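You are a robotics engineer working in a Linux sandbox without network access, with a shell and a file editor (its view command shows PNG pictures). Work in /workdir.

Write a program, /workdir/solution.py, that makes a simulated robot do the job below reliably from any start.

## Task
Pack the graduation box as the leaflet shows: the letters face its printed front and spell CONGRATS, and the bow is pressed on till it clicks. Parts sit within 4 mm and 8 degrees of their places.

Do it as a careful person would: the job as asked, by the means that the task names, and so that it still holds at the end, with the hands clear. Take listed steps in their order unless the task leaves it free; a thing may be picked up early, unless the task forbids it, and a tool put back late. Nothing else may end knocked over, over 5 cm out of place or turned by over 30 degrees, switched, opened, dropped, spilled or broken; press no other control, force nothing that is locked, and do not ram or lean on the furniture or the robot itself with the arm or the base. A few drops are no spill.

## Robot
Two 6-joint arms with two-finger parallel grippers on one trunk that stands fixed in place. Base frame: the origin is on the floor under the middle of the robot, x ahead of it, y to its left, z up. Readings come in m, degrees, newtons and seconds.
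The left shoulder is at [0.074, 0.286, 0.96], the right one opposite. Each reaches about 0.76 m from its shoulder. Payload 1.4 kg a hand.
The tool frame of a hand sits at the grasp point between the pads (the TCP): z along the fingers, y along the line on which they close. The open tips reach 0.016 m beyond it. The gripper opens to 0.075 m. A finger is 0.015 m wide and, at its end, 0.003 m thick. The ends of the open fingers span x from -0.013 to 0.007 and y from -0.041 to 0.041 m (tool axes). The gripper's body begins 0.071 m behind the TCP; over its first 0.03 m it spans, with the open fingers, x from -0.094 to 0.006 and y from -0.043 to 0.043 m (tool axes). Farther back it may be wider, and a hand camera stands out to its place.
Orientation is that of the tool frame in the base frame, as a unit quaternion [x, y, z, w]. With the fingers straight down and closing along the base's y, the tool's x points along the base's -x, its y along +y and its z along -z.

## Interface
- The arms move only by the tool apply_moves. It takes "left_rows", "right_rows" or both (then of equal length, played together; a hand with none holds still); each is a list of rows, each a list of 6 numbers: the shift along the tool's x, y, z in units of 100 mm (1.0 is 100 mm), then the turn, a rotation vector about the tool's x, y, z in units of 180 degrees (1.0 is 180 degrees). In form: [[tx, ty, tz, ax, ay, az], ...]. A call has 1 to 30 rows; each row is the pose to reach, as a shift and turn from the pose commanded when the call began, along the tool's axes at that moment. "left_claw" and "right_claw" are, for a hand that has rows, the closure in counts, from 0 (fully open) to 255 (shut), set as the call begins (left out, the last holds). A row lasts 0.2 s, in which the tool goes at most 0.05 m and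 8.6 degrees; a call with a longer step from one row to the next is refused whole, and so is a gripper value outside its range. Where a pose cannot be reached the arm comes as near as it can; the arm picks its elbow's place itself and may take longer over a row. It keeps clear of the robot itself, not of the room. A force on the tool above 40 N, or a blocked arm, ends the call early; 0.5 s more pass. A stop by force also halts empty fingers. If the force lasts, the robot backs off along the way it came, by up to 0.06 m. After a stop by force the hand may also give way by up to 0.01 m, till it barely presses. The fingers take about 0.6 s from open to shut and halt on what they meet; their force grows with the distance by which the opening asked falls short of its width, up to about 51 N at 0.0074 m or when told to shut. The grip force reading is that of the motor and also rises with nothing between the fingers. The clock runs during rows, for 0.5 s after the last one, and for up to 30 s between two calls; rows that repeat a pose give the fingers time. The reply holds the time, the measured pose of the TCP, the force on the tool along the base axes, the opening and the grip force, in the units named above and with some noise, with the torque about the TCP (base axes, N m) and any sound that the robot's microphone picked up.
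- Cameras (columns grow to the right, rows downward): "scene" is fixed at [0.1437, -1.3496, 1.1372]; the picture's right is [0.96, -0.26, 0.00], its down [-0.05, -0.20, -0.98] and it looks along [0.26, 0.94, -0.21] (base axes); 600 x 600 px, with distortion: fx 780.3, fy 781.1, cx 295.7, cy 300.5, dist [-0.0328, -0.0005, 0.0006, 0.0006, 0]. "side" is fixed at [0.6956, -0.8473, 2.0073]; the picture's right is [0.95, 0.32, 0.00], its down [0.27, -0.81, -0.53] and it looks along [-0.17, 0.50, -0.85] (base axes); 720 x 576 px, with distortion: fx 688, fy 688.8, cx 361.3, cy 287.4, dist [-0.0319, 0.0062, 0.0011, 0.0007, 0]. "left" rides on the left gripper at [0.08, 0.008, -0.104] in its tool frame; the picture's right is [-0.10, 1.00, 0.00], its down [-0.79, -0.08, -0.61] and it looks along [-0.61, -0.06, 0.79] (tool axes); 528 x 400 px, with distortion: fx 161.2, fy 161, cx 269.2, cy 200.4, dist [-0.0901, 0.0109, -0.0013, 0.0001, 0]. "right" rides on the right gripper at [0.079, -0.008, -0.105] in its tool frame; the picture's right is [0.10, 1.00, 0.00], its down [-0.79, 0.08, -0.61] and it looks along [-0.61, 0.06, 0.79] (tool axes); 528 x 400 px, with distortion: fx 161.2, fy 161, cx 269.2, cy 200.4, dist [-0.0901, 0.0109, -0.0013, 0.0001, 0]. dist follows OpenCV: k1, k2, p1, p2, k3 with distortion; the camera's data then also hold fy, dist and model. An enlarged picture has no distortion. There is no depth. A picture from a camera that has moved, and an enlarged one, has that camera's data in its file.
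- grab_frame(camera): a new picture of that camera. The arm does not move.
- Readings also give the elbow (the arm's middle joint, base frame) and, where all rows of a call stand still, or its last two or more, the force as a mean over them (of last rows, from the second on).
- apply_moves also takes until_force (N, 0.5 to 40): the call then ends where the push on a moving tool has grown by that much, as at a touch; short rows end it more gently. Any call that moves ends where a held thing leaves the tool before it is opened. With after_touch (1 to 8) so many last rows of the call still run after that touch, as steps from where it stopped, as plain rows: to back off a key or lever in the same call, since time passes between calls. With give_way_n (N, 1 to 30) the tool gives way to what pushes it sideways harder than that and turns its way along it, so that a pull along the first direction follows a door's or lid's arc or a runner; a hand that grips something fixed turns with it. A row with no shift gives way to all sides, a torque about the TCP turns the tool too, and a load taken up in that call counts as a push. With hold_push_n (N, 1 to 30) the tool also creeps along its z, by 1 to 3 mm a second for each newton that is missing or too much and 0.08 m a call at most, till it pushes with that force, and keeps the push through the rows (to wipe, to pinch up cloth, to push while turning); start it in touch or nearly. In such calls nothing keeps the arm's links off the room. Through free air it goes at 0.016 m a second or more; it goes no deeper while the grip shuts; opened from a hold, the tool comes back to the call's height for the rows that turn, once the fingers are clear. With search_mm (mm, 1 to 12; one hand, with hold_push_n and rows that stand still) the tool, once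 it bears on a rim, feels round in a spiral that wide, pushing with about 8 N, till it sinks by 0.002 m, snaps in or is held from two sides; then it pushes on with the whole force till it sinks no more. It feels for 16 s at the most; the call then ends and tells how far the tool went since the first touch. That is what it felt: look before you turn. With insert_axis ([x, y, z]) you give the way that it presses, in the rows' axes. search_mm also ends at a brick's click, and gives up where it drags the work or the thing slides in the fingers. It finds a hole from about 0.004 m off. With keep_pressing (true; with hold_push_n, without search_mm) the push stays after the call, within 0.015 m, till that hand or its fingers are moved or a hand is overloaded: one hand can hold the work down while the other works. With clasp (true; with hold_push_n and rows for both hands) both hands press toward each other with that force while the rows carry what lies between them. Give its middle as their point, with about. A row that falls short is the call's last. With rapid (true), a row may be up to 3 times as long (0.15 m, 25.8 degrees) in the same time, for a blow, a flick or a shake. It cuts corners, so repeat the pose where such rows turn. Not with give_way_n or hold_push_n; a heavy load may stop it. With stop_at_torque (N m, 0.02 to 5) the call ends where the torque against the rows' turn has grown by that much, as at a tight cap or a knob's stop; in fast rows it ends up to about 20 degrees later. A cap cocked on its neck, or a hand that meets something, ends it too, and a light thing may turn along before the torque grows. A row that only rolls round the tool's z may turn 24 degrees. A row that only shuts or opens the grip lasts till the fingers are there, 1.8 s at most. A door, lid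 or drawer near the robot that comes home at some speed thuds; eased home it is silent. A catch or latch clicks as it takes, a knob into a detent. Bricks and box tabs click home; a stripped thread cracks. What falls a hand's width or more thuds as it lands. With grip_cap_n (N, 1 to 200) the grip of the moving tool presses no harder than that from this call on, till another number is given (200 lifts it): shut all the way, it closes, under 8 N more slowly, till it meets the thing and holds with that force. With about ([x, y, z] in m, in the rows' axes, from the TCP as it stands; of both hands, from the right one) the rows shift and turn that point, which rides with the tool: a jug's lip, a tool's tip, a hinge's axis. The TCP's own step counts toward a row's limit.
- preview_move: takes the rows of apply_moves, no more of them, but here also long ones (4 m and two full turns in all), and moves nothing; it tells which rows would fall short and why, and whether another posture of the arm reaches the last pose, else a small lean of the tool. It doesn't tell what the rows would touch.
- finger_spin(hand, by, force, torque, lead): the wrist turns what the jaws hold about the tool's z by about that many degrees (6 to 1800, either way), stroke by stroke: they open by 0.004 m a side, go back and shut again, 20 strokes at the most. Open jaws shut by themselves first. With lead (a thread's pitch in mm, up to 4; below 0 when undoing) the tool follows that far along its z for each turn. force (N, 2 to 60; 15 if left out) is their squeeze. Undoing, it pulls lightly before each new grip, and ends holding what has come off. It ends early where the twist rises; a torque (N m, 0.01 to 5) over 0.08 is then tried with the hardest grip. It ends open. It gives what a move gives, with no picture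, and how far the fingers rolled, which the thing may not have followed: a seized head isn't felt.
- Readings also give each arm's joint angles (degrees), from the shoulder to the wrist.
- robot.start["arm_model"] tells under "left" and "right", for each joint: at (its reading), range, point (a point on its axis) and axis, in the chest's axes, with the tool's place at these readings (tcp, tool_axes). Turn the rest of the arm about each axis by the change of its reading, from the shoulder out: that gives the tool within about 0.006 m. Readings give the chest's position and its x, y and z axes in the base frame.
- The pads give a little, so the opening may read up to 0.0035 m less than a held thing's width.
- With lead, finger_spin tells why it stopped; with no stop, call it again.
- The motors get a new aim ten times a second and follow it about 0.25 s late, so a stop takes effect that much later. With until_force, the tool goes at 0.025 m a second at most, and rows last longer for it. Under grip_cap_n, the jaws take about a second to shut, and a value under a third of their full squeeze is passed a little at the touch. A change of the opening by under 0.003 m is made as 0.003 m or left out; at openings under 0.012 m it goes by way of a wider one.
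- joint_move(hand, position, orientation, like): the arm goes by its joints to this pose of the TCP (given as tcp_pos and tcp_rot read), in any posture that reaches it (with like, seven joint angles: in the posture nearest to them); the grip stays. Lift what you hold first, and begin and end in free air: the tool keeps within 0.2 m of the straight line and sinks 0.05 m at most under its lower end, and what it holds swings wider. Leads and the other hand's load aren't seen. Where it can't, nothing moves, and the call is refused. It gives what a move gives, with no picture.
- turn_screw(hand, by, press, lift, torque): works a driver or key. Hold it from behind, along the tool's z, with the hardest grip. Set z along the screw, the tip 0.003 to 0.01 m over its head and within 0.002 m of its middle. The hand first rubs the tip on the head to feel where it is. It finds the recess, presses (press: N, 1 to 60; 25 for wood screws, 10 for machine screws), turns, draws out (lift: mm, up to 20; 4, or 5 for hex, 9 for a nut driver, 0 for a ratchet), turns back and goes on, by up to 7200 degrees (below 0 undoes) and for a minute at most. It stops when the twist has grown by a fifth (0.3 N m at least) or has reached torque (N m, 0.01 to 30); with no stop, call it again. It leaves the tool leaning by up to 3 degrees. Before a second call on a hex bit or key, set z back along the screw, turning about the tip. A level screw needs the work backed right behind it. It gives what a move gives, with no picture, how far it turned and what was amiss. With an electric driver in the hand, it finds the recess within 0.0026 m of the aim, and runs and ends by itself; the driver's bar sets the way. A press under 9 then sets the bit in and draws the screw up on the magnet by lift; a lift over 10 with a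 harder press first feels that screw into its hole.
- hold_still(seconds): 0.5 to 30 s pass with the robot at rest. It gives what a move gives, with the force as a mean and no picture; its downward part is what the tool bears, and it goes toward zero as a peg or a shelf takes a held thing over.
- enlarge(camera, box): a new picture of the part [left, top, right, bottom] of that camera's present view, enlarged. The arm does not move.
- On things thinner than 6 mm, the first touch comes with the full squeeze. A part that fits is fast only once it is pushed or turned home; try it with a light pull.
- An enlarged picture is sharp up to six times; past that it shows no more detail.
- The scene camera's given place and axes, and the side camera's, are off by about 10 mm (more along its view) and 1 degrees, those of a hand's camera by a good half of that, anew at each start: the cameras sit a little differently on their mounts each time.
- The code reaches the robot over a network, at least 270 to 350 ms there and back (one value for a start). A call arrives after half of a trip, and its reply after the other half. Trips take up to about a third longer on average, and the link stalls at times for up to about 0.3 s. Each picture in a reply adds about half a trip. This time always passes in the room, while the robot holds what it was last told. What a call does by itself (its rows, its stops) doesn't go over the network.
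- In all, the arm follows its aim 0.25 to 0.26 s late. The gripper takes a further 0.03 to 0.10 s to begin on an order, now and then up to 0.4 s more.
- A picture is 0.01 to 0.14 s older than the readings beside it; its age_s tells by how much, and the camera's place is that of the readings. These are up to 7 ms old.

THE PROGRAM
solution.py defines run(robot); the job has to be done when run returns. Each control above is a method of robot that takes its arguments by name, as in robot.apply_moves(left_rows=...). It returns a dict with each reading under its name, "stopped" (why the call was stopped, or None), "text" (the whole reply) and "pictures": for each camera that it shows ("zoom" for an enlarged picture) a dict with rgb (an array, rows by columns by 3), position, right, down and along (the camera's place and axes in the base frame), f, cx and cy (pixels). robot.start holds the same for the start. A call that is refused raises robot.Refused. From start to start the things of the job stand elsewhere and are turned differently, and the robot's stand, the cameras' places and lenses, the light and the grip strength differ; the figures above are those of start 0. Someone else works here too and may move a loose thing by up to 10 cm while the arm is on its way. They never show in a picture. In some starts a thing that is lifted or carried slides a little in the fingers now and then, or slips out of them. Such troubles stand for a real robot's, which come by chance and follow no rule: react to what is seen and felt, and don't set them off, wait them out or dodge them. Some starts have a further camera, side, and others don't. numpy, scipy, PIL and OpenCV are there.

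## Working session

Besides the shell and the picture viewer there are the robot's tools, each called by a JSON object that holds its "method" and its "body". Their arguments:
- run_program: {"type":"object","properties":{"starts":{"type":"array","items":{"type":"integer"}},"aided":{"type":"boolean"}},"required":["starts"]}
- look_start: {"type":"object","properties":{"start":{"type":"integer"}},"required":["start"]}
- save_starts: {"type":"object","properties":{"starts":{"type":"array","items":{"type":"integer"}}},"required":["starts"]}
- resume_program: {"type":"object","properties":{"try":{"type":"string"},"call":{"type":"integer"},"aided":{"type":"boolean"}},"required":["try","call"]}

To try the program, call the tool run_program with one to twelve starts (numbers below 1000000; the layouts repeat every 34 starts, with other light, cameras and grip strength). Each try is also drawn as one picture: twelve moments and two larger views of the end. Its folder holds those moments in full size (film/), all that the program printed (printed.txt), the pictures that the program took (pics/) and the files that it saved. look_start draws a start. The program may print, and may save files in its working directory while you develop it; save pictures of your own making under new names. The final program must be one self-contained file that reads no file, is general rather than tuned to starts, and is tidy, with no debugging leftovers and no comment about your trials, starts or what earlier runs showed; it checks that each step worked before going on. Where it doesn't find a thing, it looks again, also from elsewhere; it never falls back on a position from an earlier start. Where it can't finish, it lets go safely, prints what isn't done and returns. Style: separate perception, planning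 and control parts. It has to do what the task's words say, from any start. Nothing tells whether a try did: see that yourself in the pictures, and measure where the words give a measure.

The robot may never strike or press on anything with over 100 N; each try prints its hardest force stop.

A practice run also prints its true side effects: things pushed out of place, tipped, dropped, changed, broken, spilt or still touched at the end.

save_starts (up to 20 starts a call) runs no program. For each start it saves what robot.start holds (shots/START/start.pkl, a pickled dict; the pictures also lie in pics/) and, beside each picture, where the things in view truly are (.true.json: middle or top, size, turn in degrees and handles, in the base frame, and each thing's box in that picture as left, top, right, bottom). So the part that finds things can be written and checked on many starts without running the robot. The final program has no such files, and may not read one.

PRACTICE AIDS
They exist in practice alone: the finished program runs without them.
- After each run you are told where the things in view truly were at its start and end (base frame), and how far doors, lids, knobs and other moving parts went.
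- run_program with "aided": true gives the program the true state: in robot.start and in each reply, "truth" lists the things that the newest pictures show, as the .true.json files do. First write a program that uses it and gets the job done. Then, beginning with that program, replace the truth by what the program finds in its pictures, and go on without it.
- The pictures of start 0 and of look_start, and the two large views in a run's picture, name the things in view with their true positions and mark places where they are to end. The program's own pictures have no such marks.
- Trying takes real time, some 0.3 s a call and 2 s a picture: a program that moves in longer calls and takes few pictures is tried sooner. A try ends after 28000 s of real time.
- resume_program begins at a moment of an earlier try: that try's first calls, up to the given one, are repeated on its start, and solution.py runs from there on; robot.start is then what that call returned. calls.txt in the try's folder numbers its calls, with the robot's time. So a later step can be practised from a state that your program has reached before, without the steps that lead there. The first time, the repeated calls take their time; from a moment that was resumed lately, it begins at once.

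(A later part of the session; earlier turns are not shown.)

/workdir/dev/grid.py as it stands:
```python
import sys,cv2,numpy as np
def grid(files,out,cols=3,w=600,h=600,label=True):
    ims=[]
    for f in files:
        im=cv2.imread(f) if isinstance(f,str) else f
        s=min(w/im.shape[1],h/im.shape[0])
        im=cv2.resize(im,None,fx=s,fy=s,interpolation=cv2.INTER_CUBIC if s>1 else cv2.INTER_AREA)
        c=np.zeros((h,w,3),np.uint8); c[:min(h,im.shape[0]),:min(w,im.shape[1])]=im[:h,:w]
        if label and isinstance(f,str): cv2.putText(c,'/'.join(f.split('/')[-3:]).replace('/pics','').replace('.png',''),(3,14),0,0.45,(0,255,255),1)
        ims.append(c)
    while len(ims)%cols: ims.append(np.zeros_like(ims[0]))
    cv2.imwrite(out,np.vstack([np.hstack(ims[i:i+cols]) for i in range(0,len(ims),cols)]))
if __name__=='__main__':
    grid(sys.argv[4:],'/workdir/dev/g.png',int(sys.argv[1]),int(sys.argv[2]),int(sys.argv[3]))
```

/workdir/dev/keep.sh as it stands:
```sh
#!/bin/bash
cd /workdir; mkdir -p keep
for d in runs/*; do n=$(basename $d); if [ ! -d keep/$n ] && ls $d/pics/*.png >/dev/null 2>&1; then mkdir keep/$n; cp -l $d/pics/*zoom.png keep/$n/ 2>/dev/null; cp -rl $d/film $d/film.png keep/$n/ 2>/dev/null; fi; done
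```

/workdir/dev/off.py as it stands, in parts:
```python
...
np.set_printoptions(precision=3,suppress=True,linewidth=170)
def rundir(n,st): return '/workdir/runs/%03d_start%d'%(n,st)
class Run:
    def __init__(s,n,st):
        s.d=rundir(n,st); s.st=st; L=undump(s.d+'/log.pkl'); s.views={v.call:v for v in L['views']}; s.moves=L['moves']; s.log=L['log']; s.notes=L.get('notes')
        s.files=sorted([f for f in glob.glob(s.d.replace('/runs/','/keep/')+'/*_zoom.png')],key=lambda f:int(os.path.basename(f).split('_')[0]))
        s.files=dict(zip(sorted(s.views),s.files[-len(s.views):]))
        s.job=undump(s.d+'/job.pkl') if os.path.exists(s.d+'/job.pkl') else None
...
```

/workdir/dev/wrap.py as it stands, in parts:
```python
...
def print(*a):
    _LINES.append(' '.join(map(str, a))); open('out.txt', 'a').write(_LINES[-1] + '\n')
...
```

{"method": "run_program", "body": {"starts": [56,59,60,62,91], "aided": false}}

```text
start 56: the program ran to its end; ended at 2516 s after 1478 calls; force stops 0; side effects: none; picture: runs/081_start56/film.png
truly, at the start (base frame, m): graduation gift box middle [0.706, -0.013, 0.755], turned -91.0 degrees; card insert middle [0.715, -0.373, 0.759], turned -38.0 degrees; chocolate bite cake middle [0.6, 0.41, 0.762], turned -22.0 degrees; lemon bite cake middle [0.517, 0.385, 0.762], turned 77.0 degrees; red velvet bite cake middle [0.547, 0.174, 0.762], turned -115.0 degrees; lemon bite cake middle [0.631, 0.215, 0.762], turned -37.0 degrees; lemon bite cake middle [0.567, 0.258, 0.762], turned -3.0 degrees; red velvet bite cake middle [0.606, 0.539, 0.762], turned -104.0 degrees; lemon bite cake middle [0.553, 0.098, 0.762], turned -29.0 degrees; chocolate bite cake middle [0.535, 0.449, 0.762], turned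 160.0 degrees; red letter pick middle [0.482, -0.257, 0.773], turned -89.0 degrees; orange letter pick middle [0.533, -0.304, 0.773], turned -89.0 degrees; yellow letter pick middle [0.479, -0.16, 0.773], turned -89.0 degrees; green letter pick middle [0.53, -0.207, 0.773], turned -89.0 degrees; teal letter pick middle [0.483, -0.305, 0.773], turned -89.0 degrees; blue letter pick middle [0.529, -0.159, 0.773], turned -89.0 degrees
truly, at the end (base frame, m): graduation gift box middle [0.582, 0.172, 0.755], turned -98.0 degrees; card insert middle [0.581, 0.172, 0.763], turned 82.0 degrees; chocolate bite cake middle [0.626, 0.254, 0.766], turned -19.0 degrees; lemon bite cake middle [0.616, 0.197, 0.766], turned 60.0 degrees; red velvet bite cake middle [0.609, 0.14, 0.766], turned -121.0 degrees; lemon bite cake middle [0.545, 0.149, 0.766], turned -31.0 degrees; lemon bite cake middle [0.564, 0.263, 0.766], turned 26.0 degrees; red velvet bite cake middle [0.554, 0.206, 0.766], turned -118.0 degrees; lemon bite cake middle [0.6, 0.082, 0.766], turned -32.0 degrees; chocolate bite cake middle [0.538, 0.092, 0.766], turned 103.0 degrees; red letter pick middle [0.624, 0.255, 0.791], turned -97.0 degrees; orange letter pick middle [0.616, 0.197, 0.791], turned -98.0 degrees; yellow letter pick middle [0.609, 0.141, 0.791], turned -98.0 degrees; green letter pick middle [0.6, 0.082, 0.791], turned -98.0 degrees; teal letter pick middle [0.562, 0.263, 0.791], turned -99.0 degrees; blue letter pick middle [0.554, 0.206, 0.791], turned -96.0 degrees
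The box is packed.

start 59: the program ran to its end; ended at 1572 s after 911 calls; force stops 0; side effects: none; picture: runs/081_start59/film.png
truly, at the start (base frame, m): graduation gift box middle [0.625, -0.08, 0.743], turned 70.0 degrees; card insert middle [0.65, -0.431, 0.748], turned 47.0 degrees; chocolate bite cake middle [0.495, 0.507, 0.751], turned -114.0 degrees; lemon bite cake middle [0.379, 0.493, 0.751], turned -144.0 degrees; red velvet bite cake middle [0.375, -0.111, 0.751], turned -55.0 degrees; lemon bite cake middle [0.436, 0.059, 0.751], turned -180.0 degrees; lemon bite cake middle [0.397, 0.337, 0.751], turned 5.0 degrees; red velvet bite cake middle [0.452, 0.435, 0.751], turned -7.0 degrees; lemon bite cake middle [0.492, 0.268, 0.751], turned -134.0 degrees; chocolate bite cake middle [0.401, 0.157, 0.751], turned 64.0 degrees; red letter pick middle [0.316, -0.33, 0.763], turned -97.0 degrees; orange letter pick middle [0.361, -0.387, 0.763], turned -97.0 degrees; yellow letter pick middle [0.329, -0.231, 0.763], turned -97.0 degrees; green letter pick middle [0.374, -0.287, 0.763], turned -97.0 degrees; teal letter pick middle [0.309, -0.38, 0.763], turned -97.0 degrees; blue letter pick middle [0.38, -0.237, 0.763], turned -97.0 degrees
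truly, at the end (base frame, m): graduation gift box middle [0.444, -0.019, 0.743], turned 105.0 degrees; card insert middle [0.443, -0.018, 0.752], turned 105.0 degrees; chocolate bite cake middle [0.434, -0.113, 0.755], turned -142.0 degrees; lemon bite cake middle [0.498, -0.097, 0.755], turned 157.0 degrees; red velvet bite cake middle [0.483, -0.039, 0.755], turned -53.0 degrees; lemon bite cake middle [0.418, -0.057, 0.755], turned -173.0 degrees; lemon bite cake middle [0.466, 0.02, 0.755], turned -7.0 degrees; red velvet bite cake middle [0.403, 0.002, 0.755], turned -52.0 degrees; lemon bite cake middle [0.389, 0.062, 0.755], turned -142.0 degrees; chocolate bite cake middle [0.452, 0.077, 0.755], turned 37.0 degrees; red letter pick middle [0.435, -0.113, 0.781], turned -75.0 degrees; orange letter pick middle [0.419, -0.057, 0.781], turned -75.0 degrees; yellow letter pick middle [0.403, 0.002, 0.781], turned -76.0 degrees; green letter pick middle [0.388, 0.061, 0.781], turned -75.0 degrees; teal letter pick middle [0.497, -0.097, 0.781], turned -75.0 degrees; blue letter pick middle [0.482, -0.038, 0.781], turned -75.0 degrees
The box is packed.

start 60: the program ran to its end; ended at 1535 s after 899 calls; force stops 0; side effects: none; picture: runs/081_start60/film.png
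truly, at the start (base frame, m): graduation gift box middle [0.536, -0.14, 0.748], turned -93.0 degrees; card insert middle [0.489, -0.472, 0.753], turned -100.0 degrees; chocolate bite cake middle [0.456, 0.174, 0.755], turned -110.0 degrees; lemon bite cake middle [0.463, 0.398, 0.755], turned -139.0 degrees; red velvet bite cake middle [0.665, 0.049, 0.755], turned 57.0 degrees; lemon bite cake middle [0.445, 0.285, 0.755], turned 176.0 degrees; lemon bite cake middle [0.442, 0.082, 0.755], turned -54.0 degrees; red velvet bite cake middle [0.39, 0.43, 0.755], turned 144.0 degrees; lemon bite cake middle [0.403, -0.046, 0.755], turned -94.0 degrees; chocolate bite cake middle [0.365, 0.163, 0.755], turned -142.0 degrees; red letter pick middle [0.322, -0.341, 0.767], turned -89.0 degrees; orange letter pick middle [0.375, -0.389, 0.767], turned -89.0 degrees; yellow letter pick middle [0.32, -0.242, 0.767], turned -89.0 degrees; green letter pick middle [0.372, -0.291, 0.767], turned -89.0 degrees; teal letter pick middle [0.323, -0.391, 0.767], turned -89.0 degrees; blue letter pick middle [0.371, -0.241, 0.767], turned -89.0 degrees
truly, at the end (base frame, m): graduation gift box middle [0.438, -0.053, 0.748], turned -70.0 degrees; card insert middle [0.438, -0.053, 0.757], turned -69.0 degrees; chocolate bite cake middle [0.44, -0.146, 0.759], turned -136.0 degrees; lemon bite cake middle [0.5, -0.125, 0.759], turned 165.0 degrees; red velvet bite cake middle [0.397, -0.038, 0.759], turned 26.0 degrees; lemon bite cake middle [0.417, -0.092, 0.759], turned 73.0 degrees; lemon bite cake middle [0.457, -0.014, 0.759], turned -93.0 degrees; red velvet bite cake middle [0.478, -0.07, 0.759], turned 73.0 degrees; lemon bite cake middle [0.378, 0.02, 0.759], turned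 -93.0 degrees; chocolate bite cake middle [0.438, 0.043, 0.759], turned -152.0 degrees; red letter pick middle [0.438, 0.042, 0.785], turned -70.0 degrees; orange letter pick middle [0.458, -0.014, 0.785], turned -70.0 degrees; yellow letter pick middle [0.478, -0.07, 0.785], turned -70.0 degrees; green letter pick middle [0.499, -0.124, 0.785], turned -70.0 degrees; teal letter pick middle [0.377, 0.019, 0.785], turned -70.0 degrees; blue letter pick middle [0.398, -0.037, 0.785], turned -70.0 degrees
The box is packed.

start 62: the program ran to its end; ended at 1731 s after 989 calls; force stops 0; side effects: none; picture: runs/081_start62/film.png
truly, at the start (base frame, m): graduation gift box middle [0.621, -0.007, 0.758], turned -93.0 degrees; card insert middle [0.725, -0.441, 0.763], turned -148.0 degrees; chocolate bite cake middle [0.553, 0.249, 0.765], turned -101.0 degrees; lemon bite cake middle [0.529, 0.179, 0.765], turned 173.0 degrees; red velvet bite cake middle [0.567, 0.394, 0.765], turned 42.0 degrees; lemon bite cake middle [0.461, 0.043, 0.765], turned -1.0 degrees; lemon bite cake middle [0.463, 0.247, 0.765], turned -14.0 degrees; red velvet bite cake middle [0.513, 0.502, 0.765], turned 171.0 degrees; lemon bite cake middle [0.571, -0.217, 0.765], turned 99.0 degrees; chocolate bite cake middle [0.448, 0.172, 0.765], turned 18.0 degrees; red letter pick middle [0.416, -0.32, 0.777], turned -98.0 degrees; orange letter pick middle [0.459, -0.376, 0.777], turned -98.0 degrees; yellow letter pick middle [0.429, -0.223, 0.777], turned -98.0 degrees; green letter pick middle [0.473, -0.279, 0.777], turned -98.0 degrees; teal letter pick middle [0.409, -0.369, 0.777], turned -98.0 degrees; blue letter pick middle [0.48, -0.23, 0.777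], turned -98.0 degrees
truly, at the end (base frame, m): graduation gift box middle [0.503, -0.043, 0.758], turned -94.0 degrees; card insert middle [0.504, -0.043, 0.767], turned -94.0 degrees; chocolate bite cake middle [0.467, -0.129, 0.769], turned -159.0 degrees; lemon bite cake middle [0.469, -0.071, 0.769], turned -162.0 degrees; red velvet bite cake middle [0.534, -0.073, 0.769], turned -26.0 degrees; lemon bite cake middle [0.531, -0.133, 0.769], turned -26.0 degrees; lemon bite cake middle [0.478, 0.047, 0.769], turned -72.0 degrees; red velvet bite cake middle [0.473, -0.013, 0.769], turned 109.0 degrees; lemon bite cake middle [0.537, -0.017, 0.769], turned 95.0 degrees; chocolate bite cake middle [0.542, 0.043, 0.769], turned -27.0 degrees; red letter pick middle [0.544, 0.042, 0.795], turned -94.0 degrees; orange letter pick middle [0.536, -0.016, 0.795], turned -94.0 degrees; yellow letter pick middle [0.534, -0.073, 0.795], turned -94.0 degrees; green letter pick middle [0.531, -0.134, 0.795], turned -94.0 degrees; teal letter pick middle [0.477, 0.047, 0.795], turned -94.0 degrees; blue letter pick middle [0.474, -0.012, 0.795], turned -94.0 degrees
The box is packed.

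start 91: the program ran to its end; ended at 1814 s after 1056 calls; force stops 0; side effects: none; picture: runs/081_start91/film.png
truly, at the start (base frame, m): graduation gift box middle [0.64, -0.074, 0.756], turned -100.0 degrees; card insert middle [0.615, -0.404, 0.761], turned -94.0 degrees; chocolate bite cake middle [0.568, 0.286, 0.763], turned -107.0 degrees; lemon bite cake middle [0.468, 0.338, 0.763], turned -3.0 degrees; red velvet bite cake middle [0.445, 0.169, 0.763], turned 94.0 degrees; lemon bite cake middle [0.505, -0.018, 0.763], turned 93.0 degrees; lemon bite cake middle [0.442, 0.247, 0.763], turned 21.0 degrees; red velvet bite cake middle [0.546, 0.431, 0.763], turned 172.0 degrees; lemon bite cake middle [0.767, 0.122, 0.763], turned 125.0 degrees; chocolate bite cake middle [0.537, 0.205, 0.763], turned -53.0 degrees; red letter pick middle [0.416, -0.346, 0.775], turned -108.0 degrees; orange letter pick middle [0.451, -0.412, 0.775], turned -108.0 degrees; yellow letter pick middle [0.448, -0.251, 0.775], turned -108.0 degrees; green letter pick middle [0.482, -0.314, 0.775], turned -108.0 degrees; teal letter pick middle [0.401, -0.396, 0.775], turned -108.0 degrees; blue letter pick middle [0.497, -0.266, 0.775], turned -108.0 degrees
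truly, at the end (base frame, m): graduation gift box middle [0.504, -0.043, 0.756], turned -90.0 degrees; card insert middle [0.504, -0.044, 0.764], turned -90.0 degrees; chocolate bite cake middle [0.539, 0.048, 0.767], turned -161.0 degrees; lemon bite cake middle [0.471, 0.047, 0.767], turned -71.0 degrees; red velvet bite cake middle [0.47, -0.012, 0.767], turned 70.0 degrees; lemon bite cake middle [0.537, -0.013, 0.767], turned 113.0 degrees; lemon bite cake middle [0.537, -0.136, 0.767], turned -35.0 degrees; red velvet bite cake middle [0.537, -0.075, 0.767], turned 98.0 degrees; lemon bite cake middle [0.47, -0.073, 0.767], turned 158.0 degrees; chocolate bite cake middle [0.471, -0.135, 0.767], turned -68.0 degrees; red letter pick middle [0.538, 0.047, 0.794], turned -90.0 degrees; orange letter pick middle [0.538, -0.015, 0.794], turned -90.0 degrees; yellow letter pick middle [0.536, -0.074, 0.794], turned -91.0 degrees; green letter pick middle [0.538, -0.136, 0.794], turned -90.0 degrees; teal letter pick middle [0.471, 0.046, 0.794], turned -90.0 degrees; blue letter pick middle [0.471, -0.014, 0.794], turned -91.0 degrees
The box is packed.
```

```bash
cd /workdir; ls runs/081_start56 runs/081_start56/film; cat runs/081_start56/printed.txt | head; dev/keep.sh; cat dev/chk.py
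```

```text
runs/081_start56:
calls.txt
film
film.png
pics
printed.txt
solution.py

runs/081_start56/film:
00_0s.png
01_53s.png
02_108s.png
03_234s.png
04_375s.png
05_585s.png
06_805s.png
07_996s.png
08_1226s.png
09_1674s.png
10_2059s.png
11_2516s.png
The box is packed.
# chk.py run : end state of all its starts from the truth, and a digest
from off import *
import re
def judge(T):
    P=lambda t: upright(*t['centre'],t['yaw']*DEG)
    B=[t for t in T if 'box' in t['name']][0]; s=max(B['size'])/.280; z0=B['foot_top_z'][0]; I=inverse(upright(*B['centre'][:2],z0,B['yaw']*DEG)); out=[]; bad=[]
    cols='red orange yellow green teal blue'.split(); w={}
    for t in T:
        p=carry(I,t['centre'])/MM; n=t['name']; y=abs(wrap((t['yaw']-B['yaw'])*DEG,np.pi))/DEG
        if 'insert' in n: k,g='ins',[0,0,21*s]
        elif 'cake' in n:
            i=np.argmin(length(np.array(SLOTS)*s-p[:2])); k,g,y='cake',np.r_[SLOTS[i],23.8]*s,0
            if not n.startswith(FLAVOURS[i]): bad.append('flavour')
        elif 'pick' in n: k,g='pick',np.r_[SLOTS[cols.index(n.split()[0])],50.7]*s
        else: continue
        e=length(p-g); w.setdefault(k,[]).append((e,y,t.get('tilt',0)))
        if e>4 or y>8 or t.get('tilt',0)>5: bad.append('%s %.1f/%d/%d'%(n[:6],e,y,t.get('tilt',0)))
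    return 's %.3f '%s+' '.join('%s %.1f/%d'%(k,*np.max(v,0)[:2]) for k,v in w.items())+(' BAD '+','.join(bad[:3]) if bad else '')
if __name__=='__main__':
  for n in sys.argv[1:]:
    for d in sorted(glob.glob('/workdir/runs/%03d_*'%int(n)),key=lambda d:int(d.split('start')[1])):
        if not os.path.exists(d+"/log.pkl"): continue
        L=undump(d+'/log.pkl')['log']; T={}
        full=[e[3]['truth'] for e in L if len(e[3].get('truth',[]))>=16]
        o=open(d+'/out.txt').read() if os.path.exists(d+'/out.txt') else ''
        print(d.split('_')[-1],'calls',len(L),'moves',o.count('\n=='),'fails',re.findall(r'\[(\d+)\] result.*False',o),'snap' in o,judge(full[-1]) if full else '')
```

View /workdir/runs/081_start56/film.png

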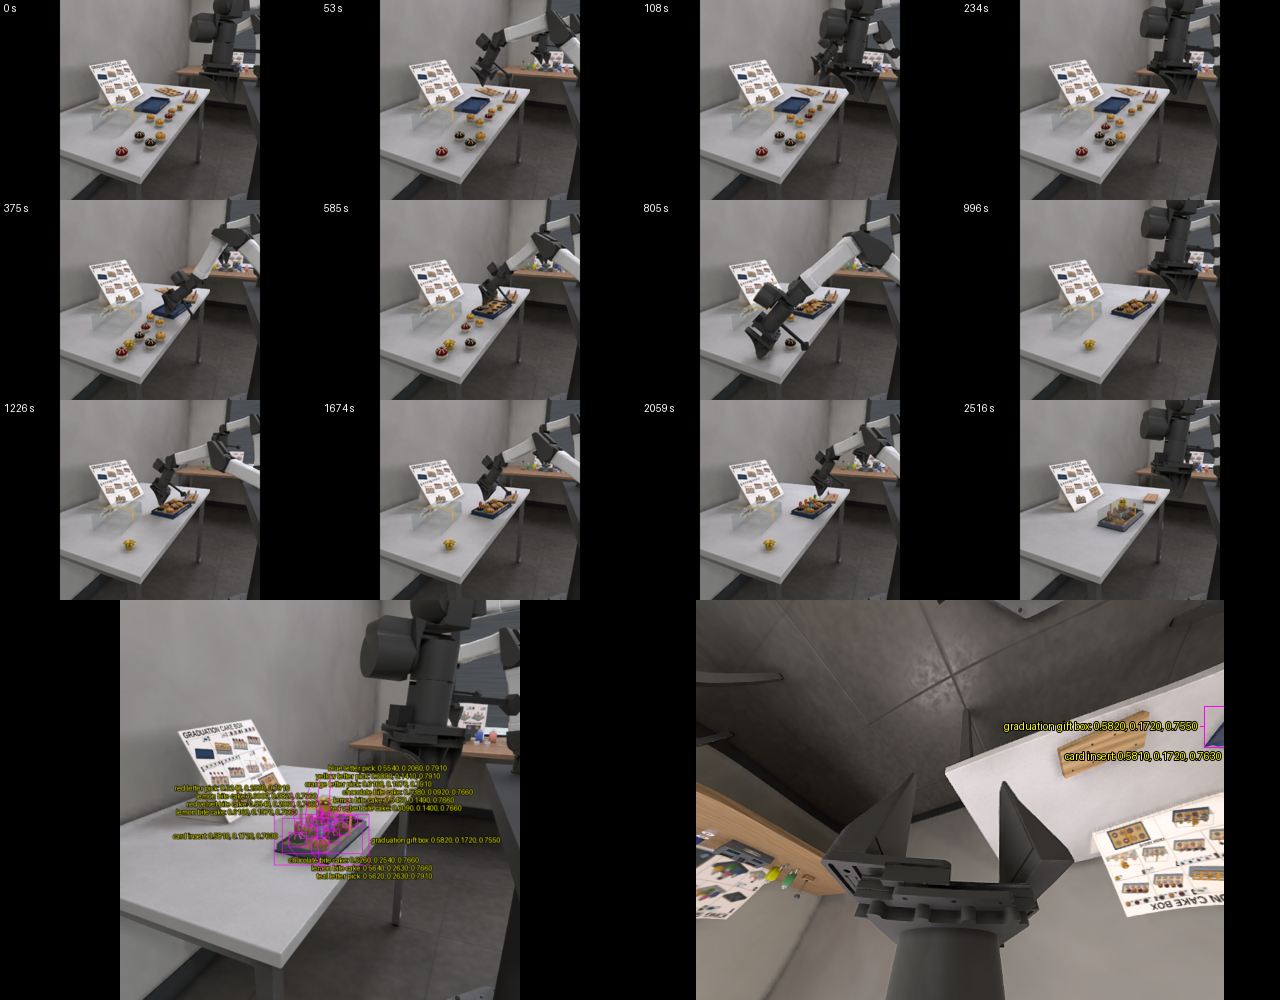

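```bash
cd /workdir/dev; cat > pp.py <<'E'
# pp.py run start t0 t1 step : the program's pictures between two robot times
import sys,glob,os,cv2,numpy as np
from grid import grid
n,st,t0,t1,step=map(int,sys.argv[1:6]); d='/workdir/runs/%03d_start%d'%(n,st)
calls=[l.split() for l in open(d+'/calls.txt')]; en=[(int(c[0]),float(c[1])) for c in calls if c[3]=='enlarge']
F=sorted(glob.glob(d.replace('/runs/','/keep/')+'/*_zoom.png'),key=lambda f:int(os.path.basename(f).split('_')[0]))[-len(en):]
ims=[]
for (c,t),f in [x for x in zip(en,F) if t0<=x[0][1]<=t1][::step]:
    im=cv2.imread(f); cv2.putText(im,'%d %ds'%(c,t),(3,24),0,0.9,(0,255,255),2); ims.append(im)
print(len(en),len(F),len(ims)); grid(ims[:48],'/workdir/dev/g.png',8,238,180)
E
python3 pp.py 81 56 1000 1720 6
```

```text
539 539 34
```

View /workdir/dev/g.png

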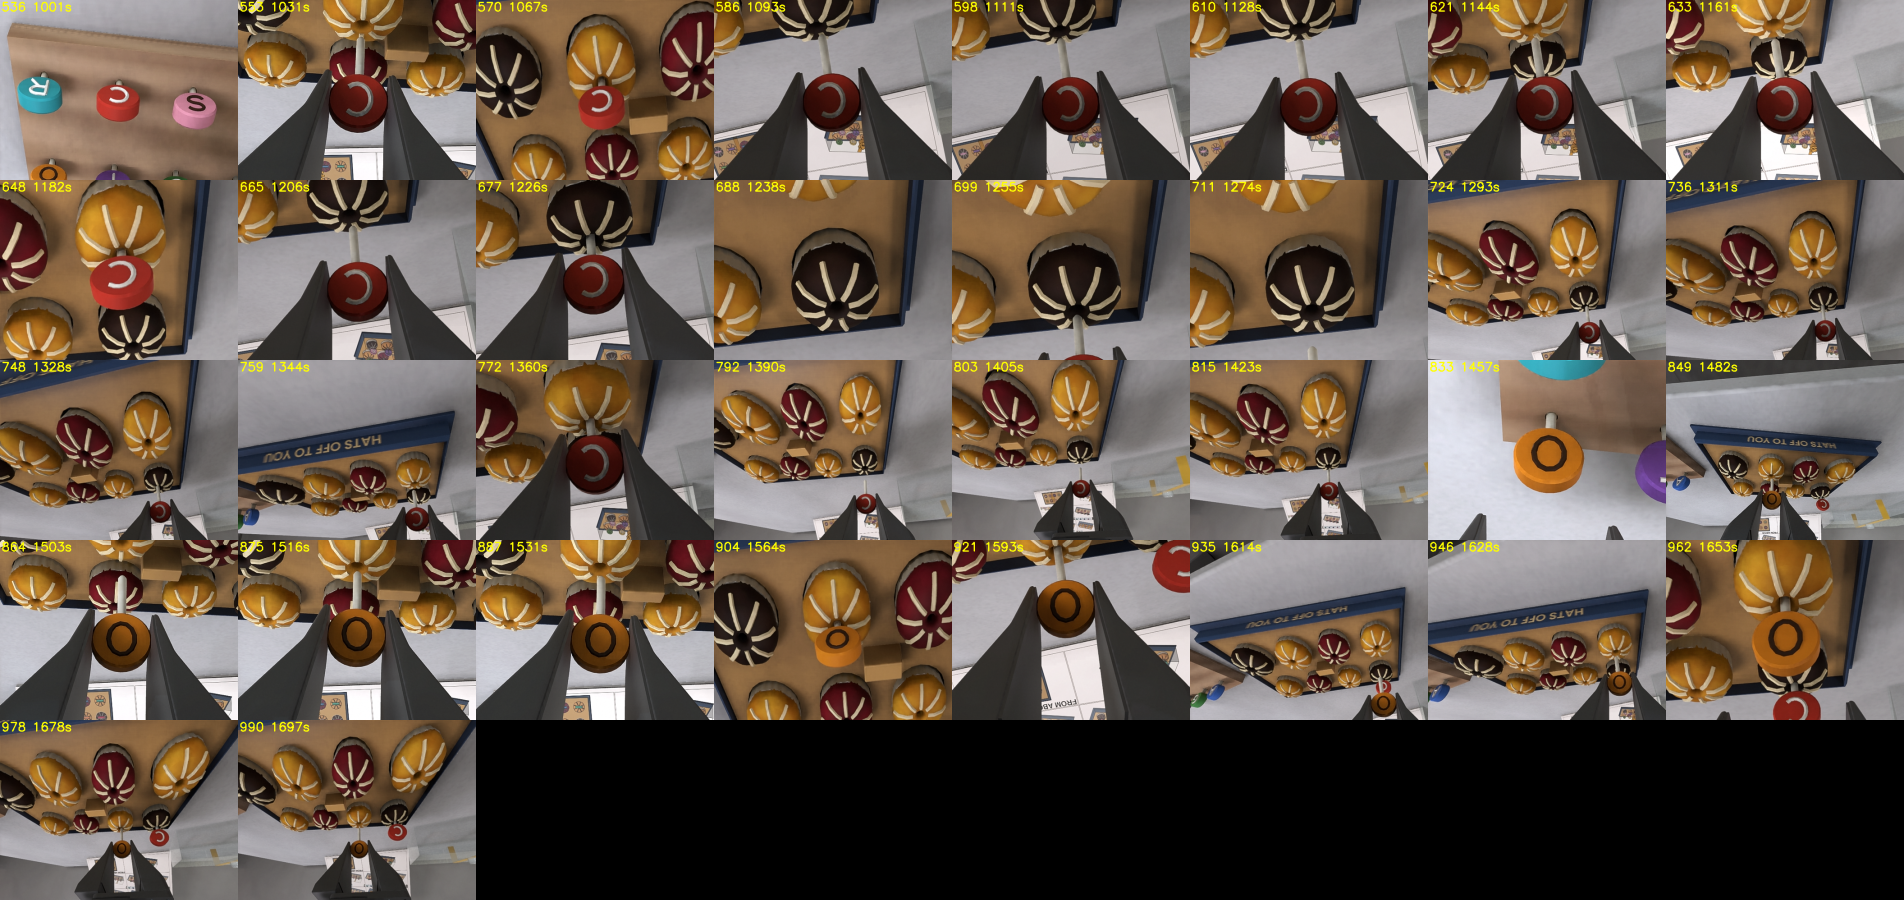

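```bash
cd /workdir; ls; cmp solution.py keep/final_081.py && echo same; wc -l src/*.py; df -h /workdir | tail -1; free -m; cat build.sh
```

```text
__pycache__
build.sh
dev
keep
pics
runs
shots
solution.py
src
src_bak_063
src_bak_066
src_bak_071
src_bak_073
src_bak_075
src_bak_078
start0
same
   171 src/10_geometry.py
   138 src/20_robot.py
   472 src/25_shapes.py
   348 src/30_vision.py
   107 src/40_calibration.py
   302 src/45_survey.py
    63 src/50_planning.py
   449 src/55_moves.py
   173 src/60_control.py
   304 src/65_hand.py
   296 src/70_job.py
    10 src/90_run.py
  2833 total
/dev/vda        252G   22G   60G  27% /
               total        used        free      shared  buff/cache   available
Mem:            3984         424        3479          13         368        3560
Swap:              0           0           0
#!/bin/bash
# build.sh [experiment [snapshot.pkl]]: with an experiment file the development wrapper is added
cd /workdir
if [ -n "$1" ]; then cat src/[0-8]*.py dev/wrap.py dev/$1.py > solution.py; else cat src/*.py | grep -Ev '^\s*(if fit: )?note\(' > solution.py; fi
if [ -n "$2" ]; then python3 -c "
import sys,zlib,base64,re
f=sys.argv[1]; print('SNAP_N =',re.findall(r'job(\d+)',f)[0]); print('SNAP =',repr(base64.b85encode(zlib.compress(open(f,'rb').read())).decode()))" $2 >> solution.py; fi
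python3 -m py_compile solution.py
```

```bash
cd /workdir; ls runs | tail -30; cat dev/keep.sh; cat dev/x7.py; cat dev/o.sh
```

```text
075_start20
075_start21
075_start22
075_start23
075_start24
075_start25
075_start26
076_start27
076_start28
076_start29
076_start30
076_start31
076_start32
076_start33
077_start23
078_start111
078_start119
078_start55
078_start57
078_start58
078_start61
078_start64
078_start67
079_start57
080_start57
081_start56
081_start59
081_start60
081_start62
081_start91
#!/bin/bash
cd /workdir; mkdir -p keep
for d in runs/*; do n=$(basename $d); if [ ! -d keep/$n ] && ls $d/pics/*.png >/dev/null 2>&1; then mkdir keep/$n; cp -l $d/pics/*zoom.png keep/$n/ 2>/dev/null; cp -rl $d/film $d/film.png keep/$n/ 2>/dev/null; fi; done
def run(robot):
    import traceback
    try: spy, job = resume(robot); job.pack(); job.stand_clear(); _b.print('DONE')
    except Trouble as e: _b.print('TROUBLE', e)
    except Exception as e: print(traceback.format_exc()); _b.print('CRASH', repr(e)[:100])
    finally: finish(_b._SPY)
#!/bin/bash
# o.sh run start from to
awk -v a=$3 -v b=$4 '{ if (match($0,/\[[0-9]+\]/)) n=substr($0,RSTART+1,RLENGTH-2)+0; if (n>=a && n<=b) print }' /workdir/runs/$(printf %03d $1)_start$2/out.txt | sed -E 's/ +/ /g; s/stopped in row//; s/; the comma.*//' | cut -c1-${5:-120}
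```

```bash
cd /workdir; cat dev/wrap.py | head -120; ./build.sh x7
```

```text
# ---------------- development wrapper ----------------
import pickle as _pk, time as _time, copy as _copy
class Spy:
    def __init__(s, robot):
        s._r = robot; s.start = robot.start; s.Refused = robot.Refused; s.n = 0; s.log = []
    def __getattr__(s, name):
        if name.startswith('__'): raise AttributeError(name)
        def call(**kw):
            s.n += 1
            r = getattr(s._r, name)(**kw)
            e = {k: v for k, v in r.items() if k != 'pictures'}
            if r.get('pictures'): e['cam'] = {k: v for k, v in r['pictures']['zoom'].items() if k != 'rgb'}
            s.log.append((s.n, name, kw, e))
            extra = [l for l in r['text'].split('\n') if not l.startswith(('clock', 'left', 'right', 'chest', 'force stops', 'stops so far'))] if name != 'enlarge' else []
            if r.get('stopped') or extra: print('  [%d] STOPPED %s' % (s.n, [x[:70] for x in extra]))
            if (r.get('stopped') or extra) and 'grip_cap_n' not in kw and any(np.any(v) for k, v in kw.items() if 'rows' in k): _b.print('[%d] %s' % (s.n, str(r['stopped'] or extra).split(': ')[-1][:22]), end='; ')
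            return r
        return call
class _P(_pk.Pickler):
    def persistent_id(s, o): return 'robot' if isinstance(o, Spy) else None
    def reducer_override(s, o):
        if isinstance(o, type) and o.__name__ in globals() and globals()[o.__name__] is o and o.__module__ == Spy.__module__:
            return eval, ("__import__('builtins')._G['%s']" % o.__name__,)
        if isinstance(o, View):
            d = dict(o.__dict__); d['rgb'] = None; d['colours'] = {}
            return object.__new__, (View,), d
        return NotImplemented
import builtins as _b; _b._G = globals()
def dump(o, name):
    with open(name, 'wb') as f: _P(f).dump(o)
def undump(name, robot=None):
    u = type('U', (_pk.Unpickler,), dict(persistent_load=lambda s, p: robot))(open(name, 'rb')); return u.load()
VIEWS = []
_look = Eye.look
def _look2(self, box=Eye.WIDE):
    v = _look(self, box); v.call = self.robot.n; v.side = self.arm.side; v.white = (np.median(self.tints, 0) * self.level).astype(np.float32)
    c = _copy.copy(v); c.rgb = None; c.colours = {}; VIEWS.append(c); return v
Eye.look = _look2
MOVES = []
_follow = Arm.follow
def _follow2(self, path, free=True, **o):
    q0 = self.joints; r = _follow(self, path, free, **o)
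    MOVES.append(dict(call=self.robot.n, side=self.side, q0=q0, goal=np.array(path[-1]), q=self.joints, cmd=self.command, free=free, stopped=r)); return r
Arm.follow = _follow2
def finish(spy):
    dump(dict(views=VIEWS, moves=MOVES, log=spy.log), 'log.pkl')
NOTES = []
def _truth(spy, thing):
    col = dict(zip(LETTERS, 'red orange yellow green teal blue purple pink'.split()))
    nm = col[thing.name[-1]] + ' letter' if thing.name.startswith('pick') else thing.name.replace(' cake', ' bite')
    T = [t for t in spy.log[-1][3].get('truth', []) if nm in t['name']]
    return min(T, key=lambda t: length(np.array(t['centre']) - thing.middle)) if T else None
def describe(thing, mv):
    if not mv.seat or not (thing.is_askew or not mv.seat.base.shape): return ''
    h = thing.pose @ mv.grasp
    return 'lean %d hand %d -> %s lean %d' % (lean(thing.pose) / DEG, np.arctan2(-h[2, 0], -h[2, 2]) / DEG, mv.seat.base.name, lean(mv.seat.pose) / DEG)
def note(kind, thing, a, b):
    spy = _b._SPY; f = lambda v: ' '.join('%5.1f' % x for x in v)
    if isinstance(b, Fit):
        d = unscrew(b.pose @ inverse(thing.pose)); d[:3] = origin(b.pose) - origin(thing.pose)
        t = _truth(spy, thing); e = ''
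        if t: e = ' | truth ' + f((carry(b.pose, [0, 0, (t['foot_top_z'][1] - t['foot_top_z'][0]) / 2]) - t['centre']) / MM) + ' yaw %.1f' % (wrap(heading(b.pose) - t['yaw'] * DEG - np.pi / 2, np.pi / 4 if 'cake' in thing.name else np.pi) / DEG)
        NOTES.append(dict(kind=kind, name=thing.name, shape=thing.shape, before=thing.pose.copy(), fit=b, calls=[v.call for v in a], truth=t, blockers=[(o.shape, o.pose.copy()) for o in _b._JOB.scene.others(thing)]))
        print('[%d] %-7s %-10s sup %.2f n %3d d %s | %s%s' % (spy.n, kind, thing.name[:10], b.support, b.points, f(d[:3] / MM), f(d[3:] / DEG), e))
    elif kind == 'miss': print('[%d] miss    %-10s max %.1f z %s' % (spy.n, thing.name[:10], length(a[:, :2]).max() / MM, f([a[:, 2].min() / MM, a[:, 2].max() / MM]))); NOTES.append(dict(kind=kind, name=thing.name, call=spy.n, miss=a))
    elif kind == 'stand':
        t = _truth(spy, thing); B = _truth(spy, _b._JOB.scene.box); e = ''
        if t and B: e = 'truth ' + f(carry(inverse(upright(*B['centre'], B['yaw'] * DEG)), t['centre'])[:2] / MM - np.array(SLOTS[LETTERS.index(thing.name[-1])]) * max(B['size']) / .280) + ' tilt %d' % t['tilt']
        print('[%d] stand   %-10s %s yaw %.1f %s' % (spy.n, thing.name, f(carry(inverse(a), b)[:2] / MM), wrap(heading(thing.pose) - heading(a), np.pi) / DEG, e))
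    elif kind == 'seen': print('[%d] seen    %s' % (spy.n, thing.name), ['%.2f/%d/%d' % (x.support, x.points, lean(x.pose) / DEG) for x in b], (lambda t: t and t['tilt'])(_truth(spy, thing)))
    elif kind == 'lost': print('[%d] LOST %s' % (spy.n, thing.name)); _b.print('[%d] lost %s' % (spy.n, thing.name), end='; ')
    elif kind == 'move': print('==', thing.name, a.side, 'tilt %d cost %.1f' % (round((np.pi - lean(a.grasp)) / DEG), a.cost), describe(thing, a))
    elif kind == 'result':
        m = inverse(a.pose) @ thing.pose; print('[%d] result  %-10s %s yaw %.1f %s' % (spy.n, thing.name[:10], f(origin(m) / MM), wrap(heading(m), np.pi) / DEG, a.holds(thing))); snapshot(spy, _b._JOB)
    else:
        p = PAD; az = b.model.azimuth(origin(a)); d = turn(Z, -az)[:3, :3] @ (carry(b.pose, p) - carry(a, p)); r = turn(Z, -az)[:3, :3] @ unscrew(b.pose @ inverse(a))[3:]
        NOTES.append(dict(kind=kind, name=thing.name, d=d, r=r, call=spy.n, joints=b.joints, gap=b.gap))
        print('[%d] %-7s %-10s err %s | %s gap %.1f grip %.1f F %s J3 %d' % (spy.n, kind, thing.name[:10], f(d / MM), f(r / DEG), b.gap / MM, b.reply[b.side + '_gripper_force'], f(b.reply[b.side + '_force']), b.joints[2] / DEG))
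def finish(spy):
    dump(dict(views=VIEWS, moves=MOVES, log=spy.log, notes=NOTES), 'log.pkl')
_read = Job.read_scene
def _read2(self):
    self.survey_calls = [v.call for v in self.views]; return _read(self)
Job.read_scene = _read2
def snapshot(spy, job):
    job.box_views = []; dump(job, 'job%d.pkl' % spy.n)
_LINES = []
def print(*a):
    _LINES.append(' '.join(map(str, a))); open('out.txt', 'a').write(_LINES[-1] + '\n')
def resume(robot):
    """Continues from a snapshot if this is a resumed try."""
    spy = _b._SPY = Spy(robot); np.set_printoptions(precision=1, suppress=True, linewidth=170)
    if robot.start['clock'] > 1:
        import io, base64, zlib
        u = type('U', (_pk.Unpickler,), dict(persistent_load=lambda s, p: spy))(io.BytesIO(zlib.decompress(base64.b85decode(SNAP)))); job = u.load(); spy.n = SNAP_N
        for arm in job.arms.values(): arm.note(robot.start); arm.__dict__.setdefault('weight', 0.0)
        _b._JOB = job; job.planner.__dict__.setdefault('dead_ends', [])
        for t in job.scene.things: t.__dict__.setdefault('false_alarms', 0)
        for t in job.seats.values(): t.__dict__.setdefault('attitude', np.eye(4))
        for t in job.scene.things: t.shape.__init__(t.shape.unit / MM, *([t.shape.colour, t.name[-1]] if isinstance(t.shape, Pick) else [getattr(t.shape, 'tint', None)]))
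    else:
        job = _b._JOB = Job(spy); job.calibrate(); job.survey(); del job.to_do[:2]; snapshot(spy, job)
    return spy, job
BareRack = Rack
```

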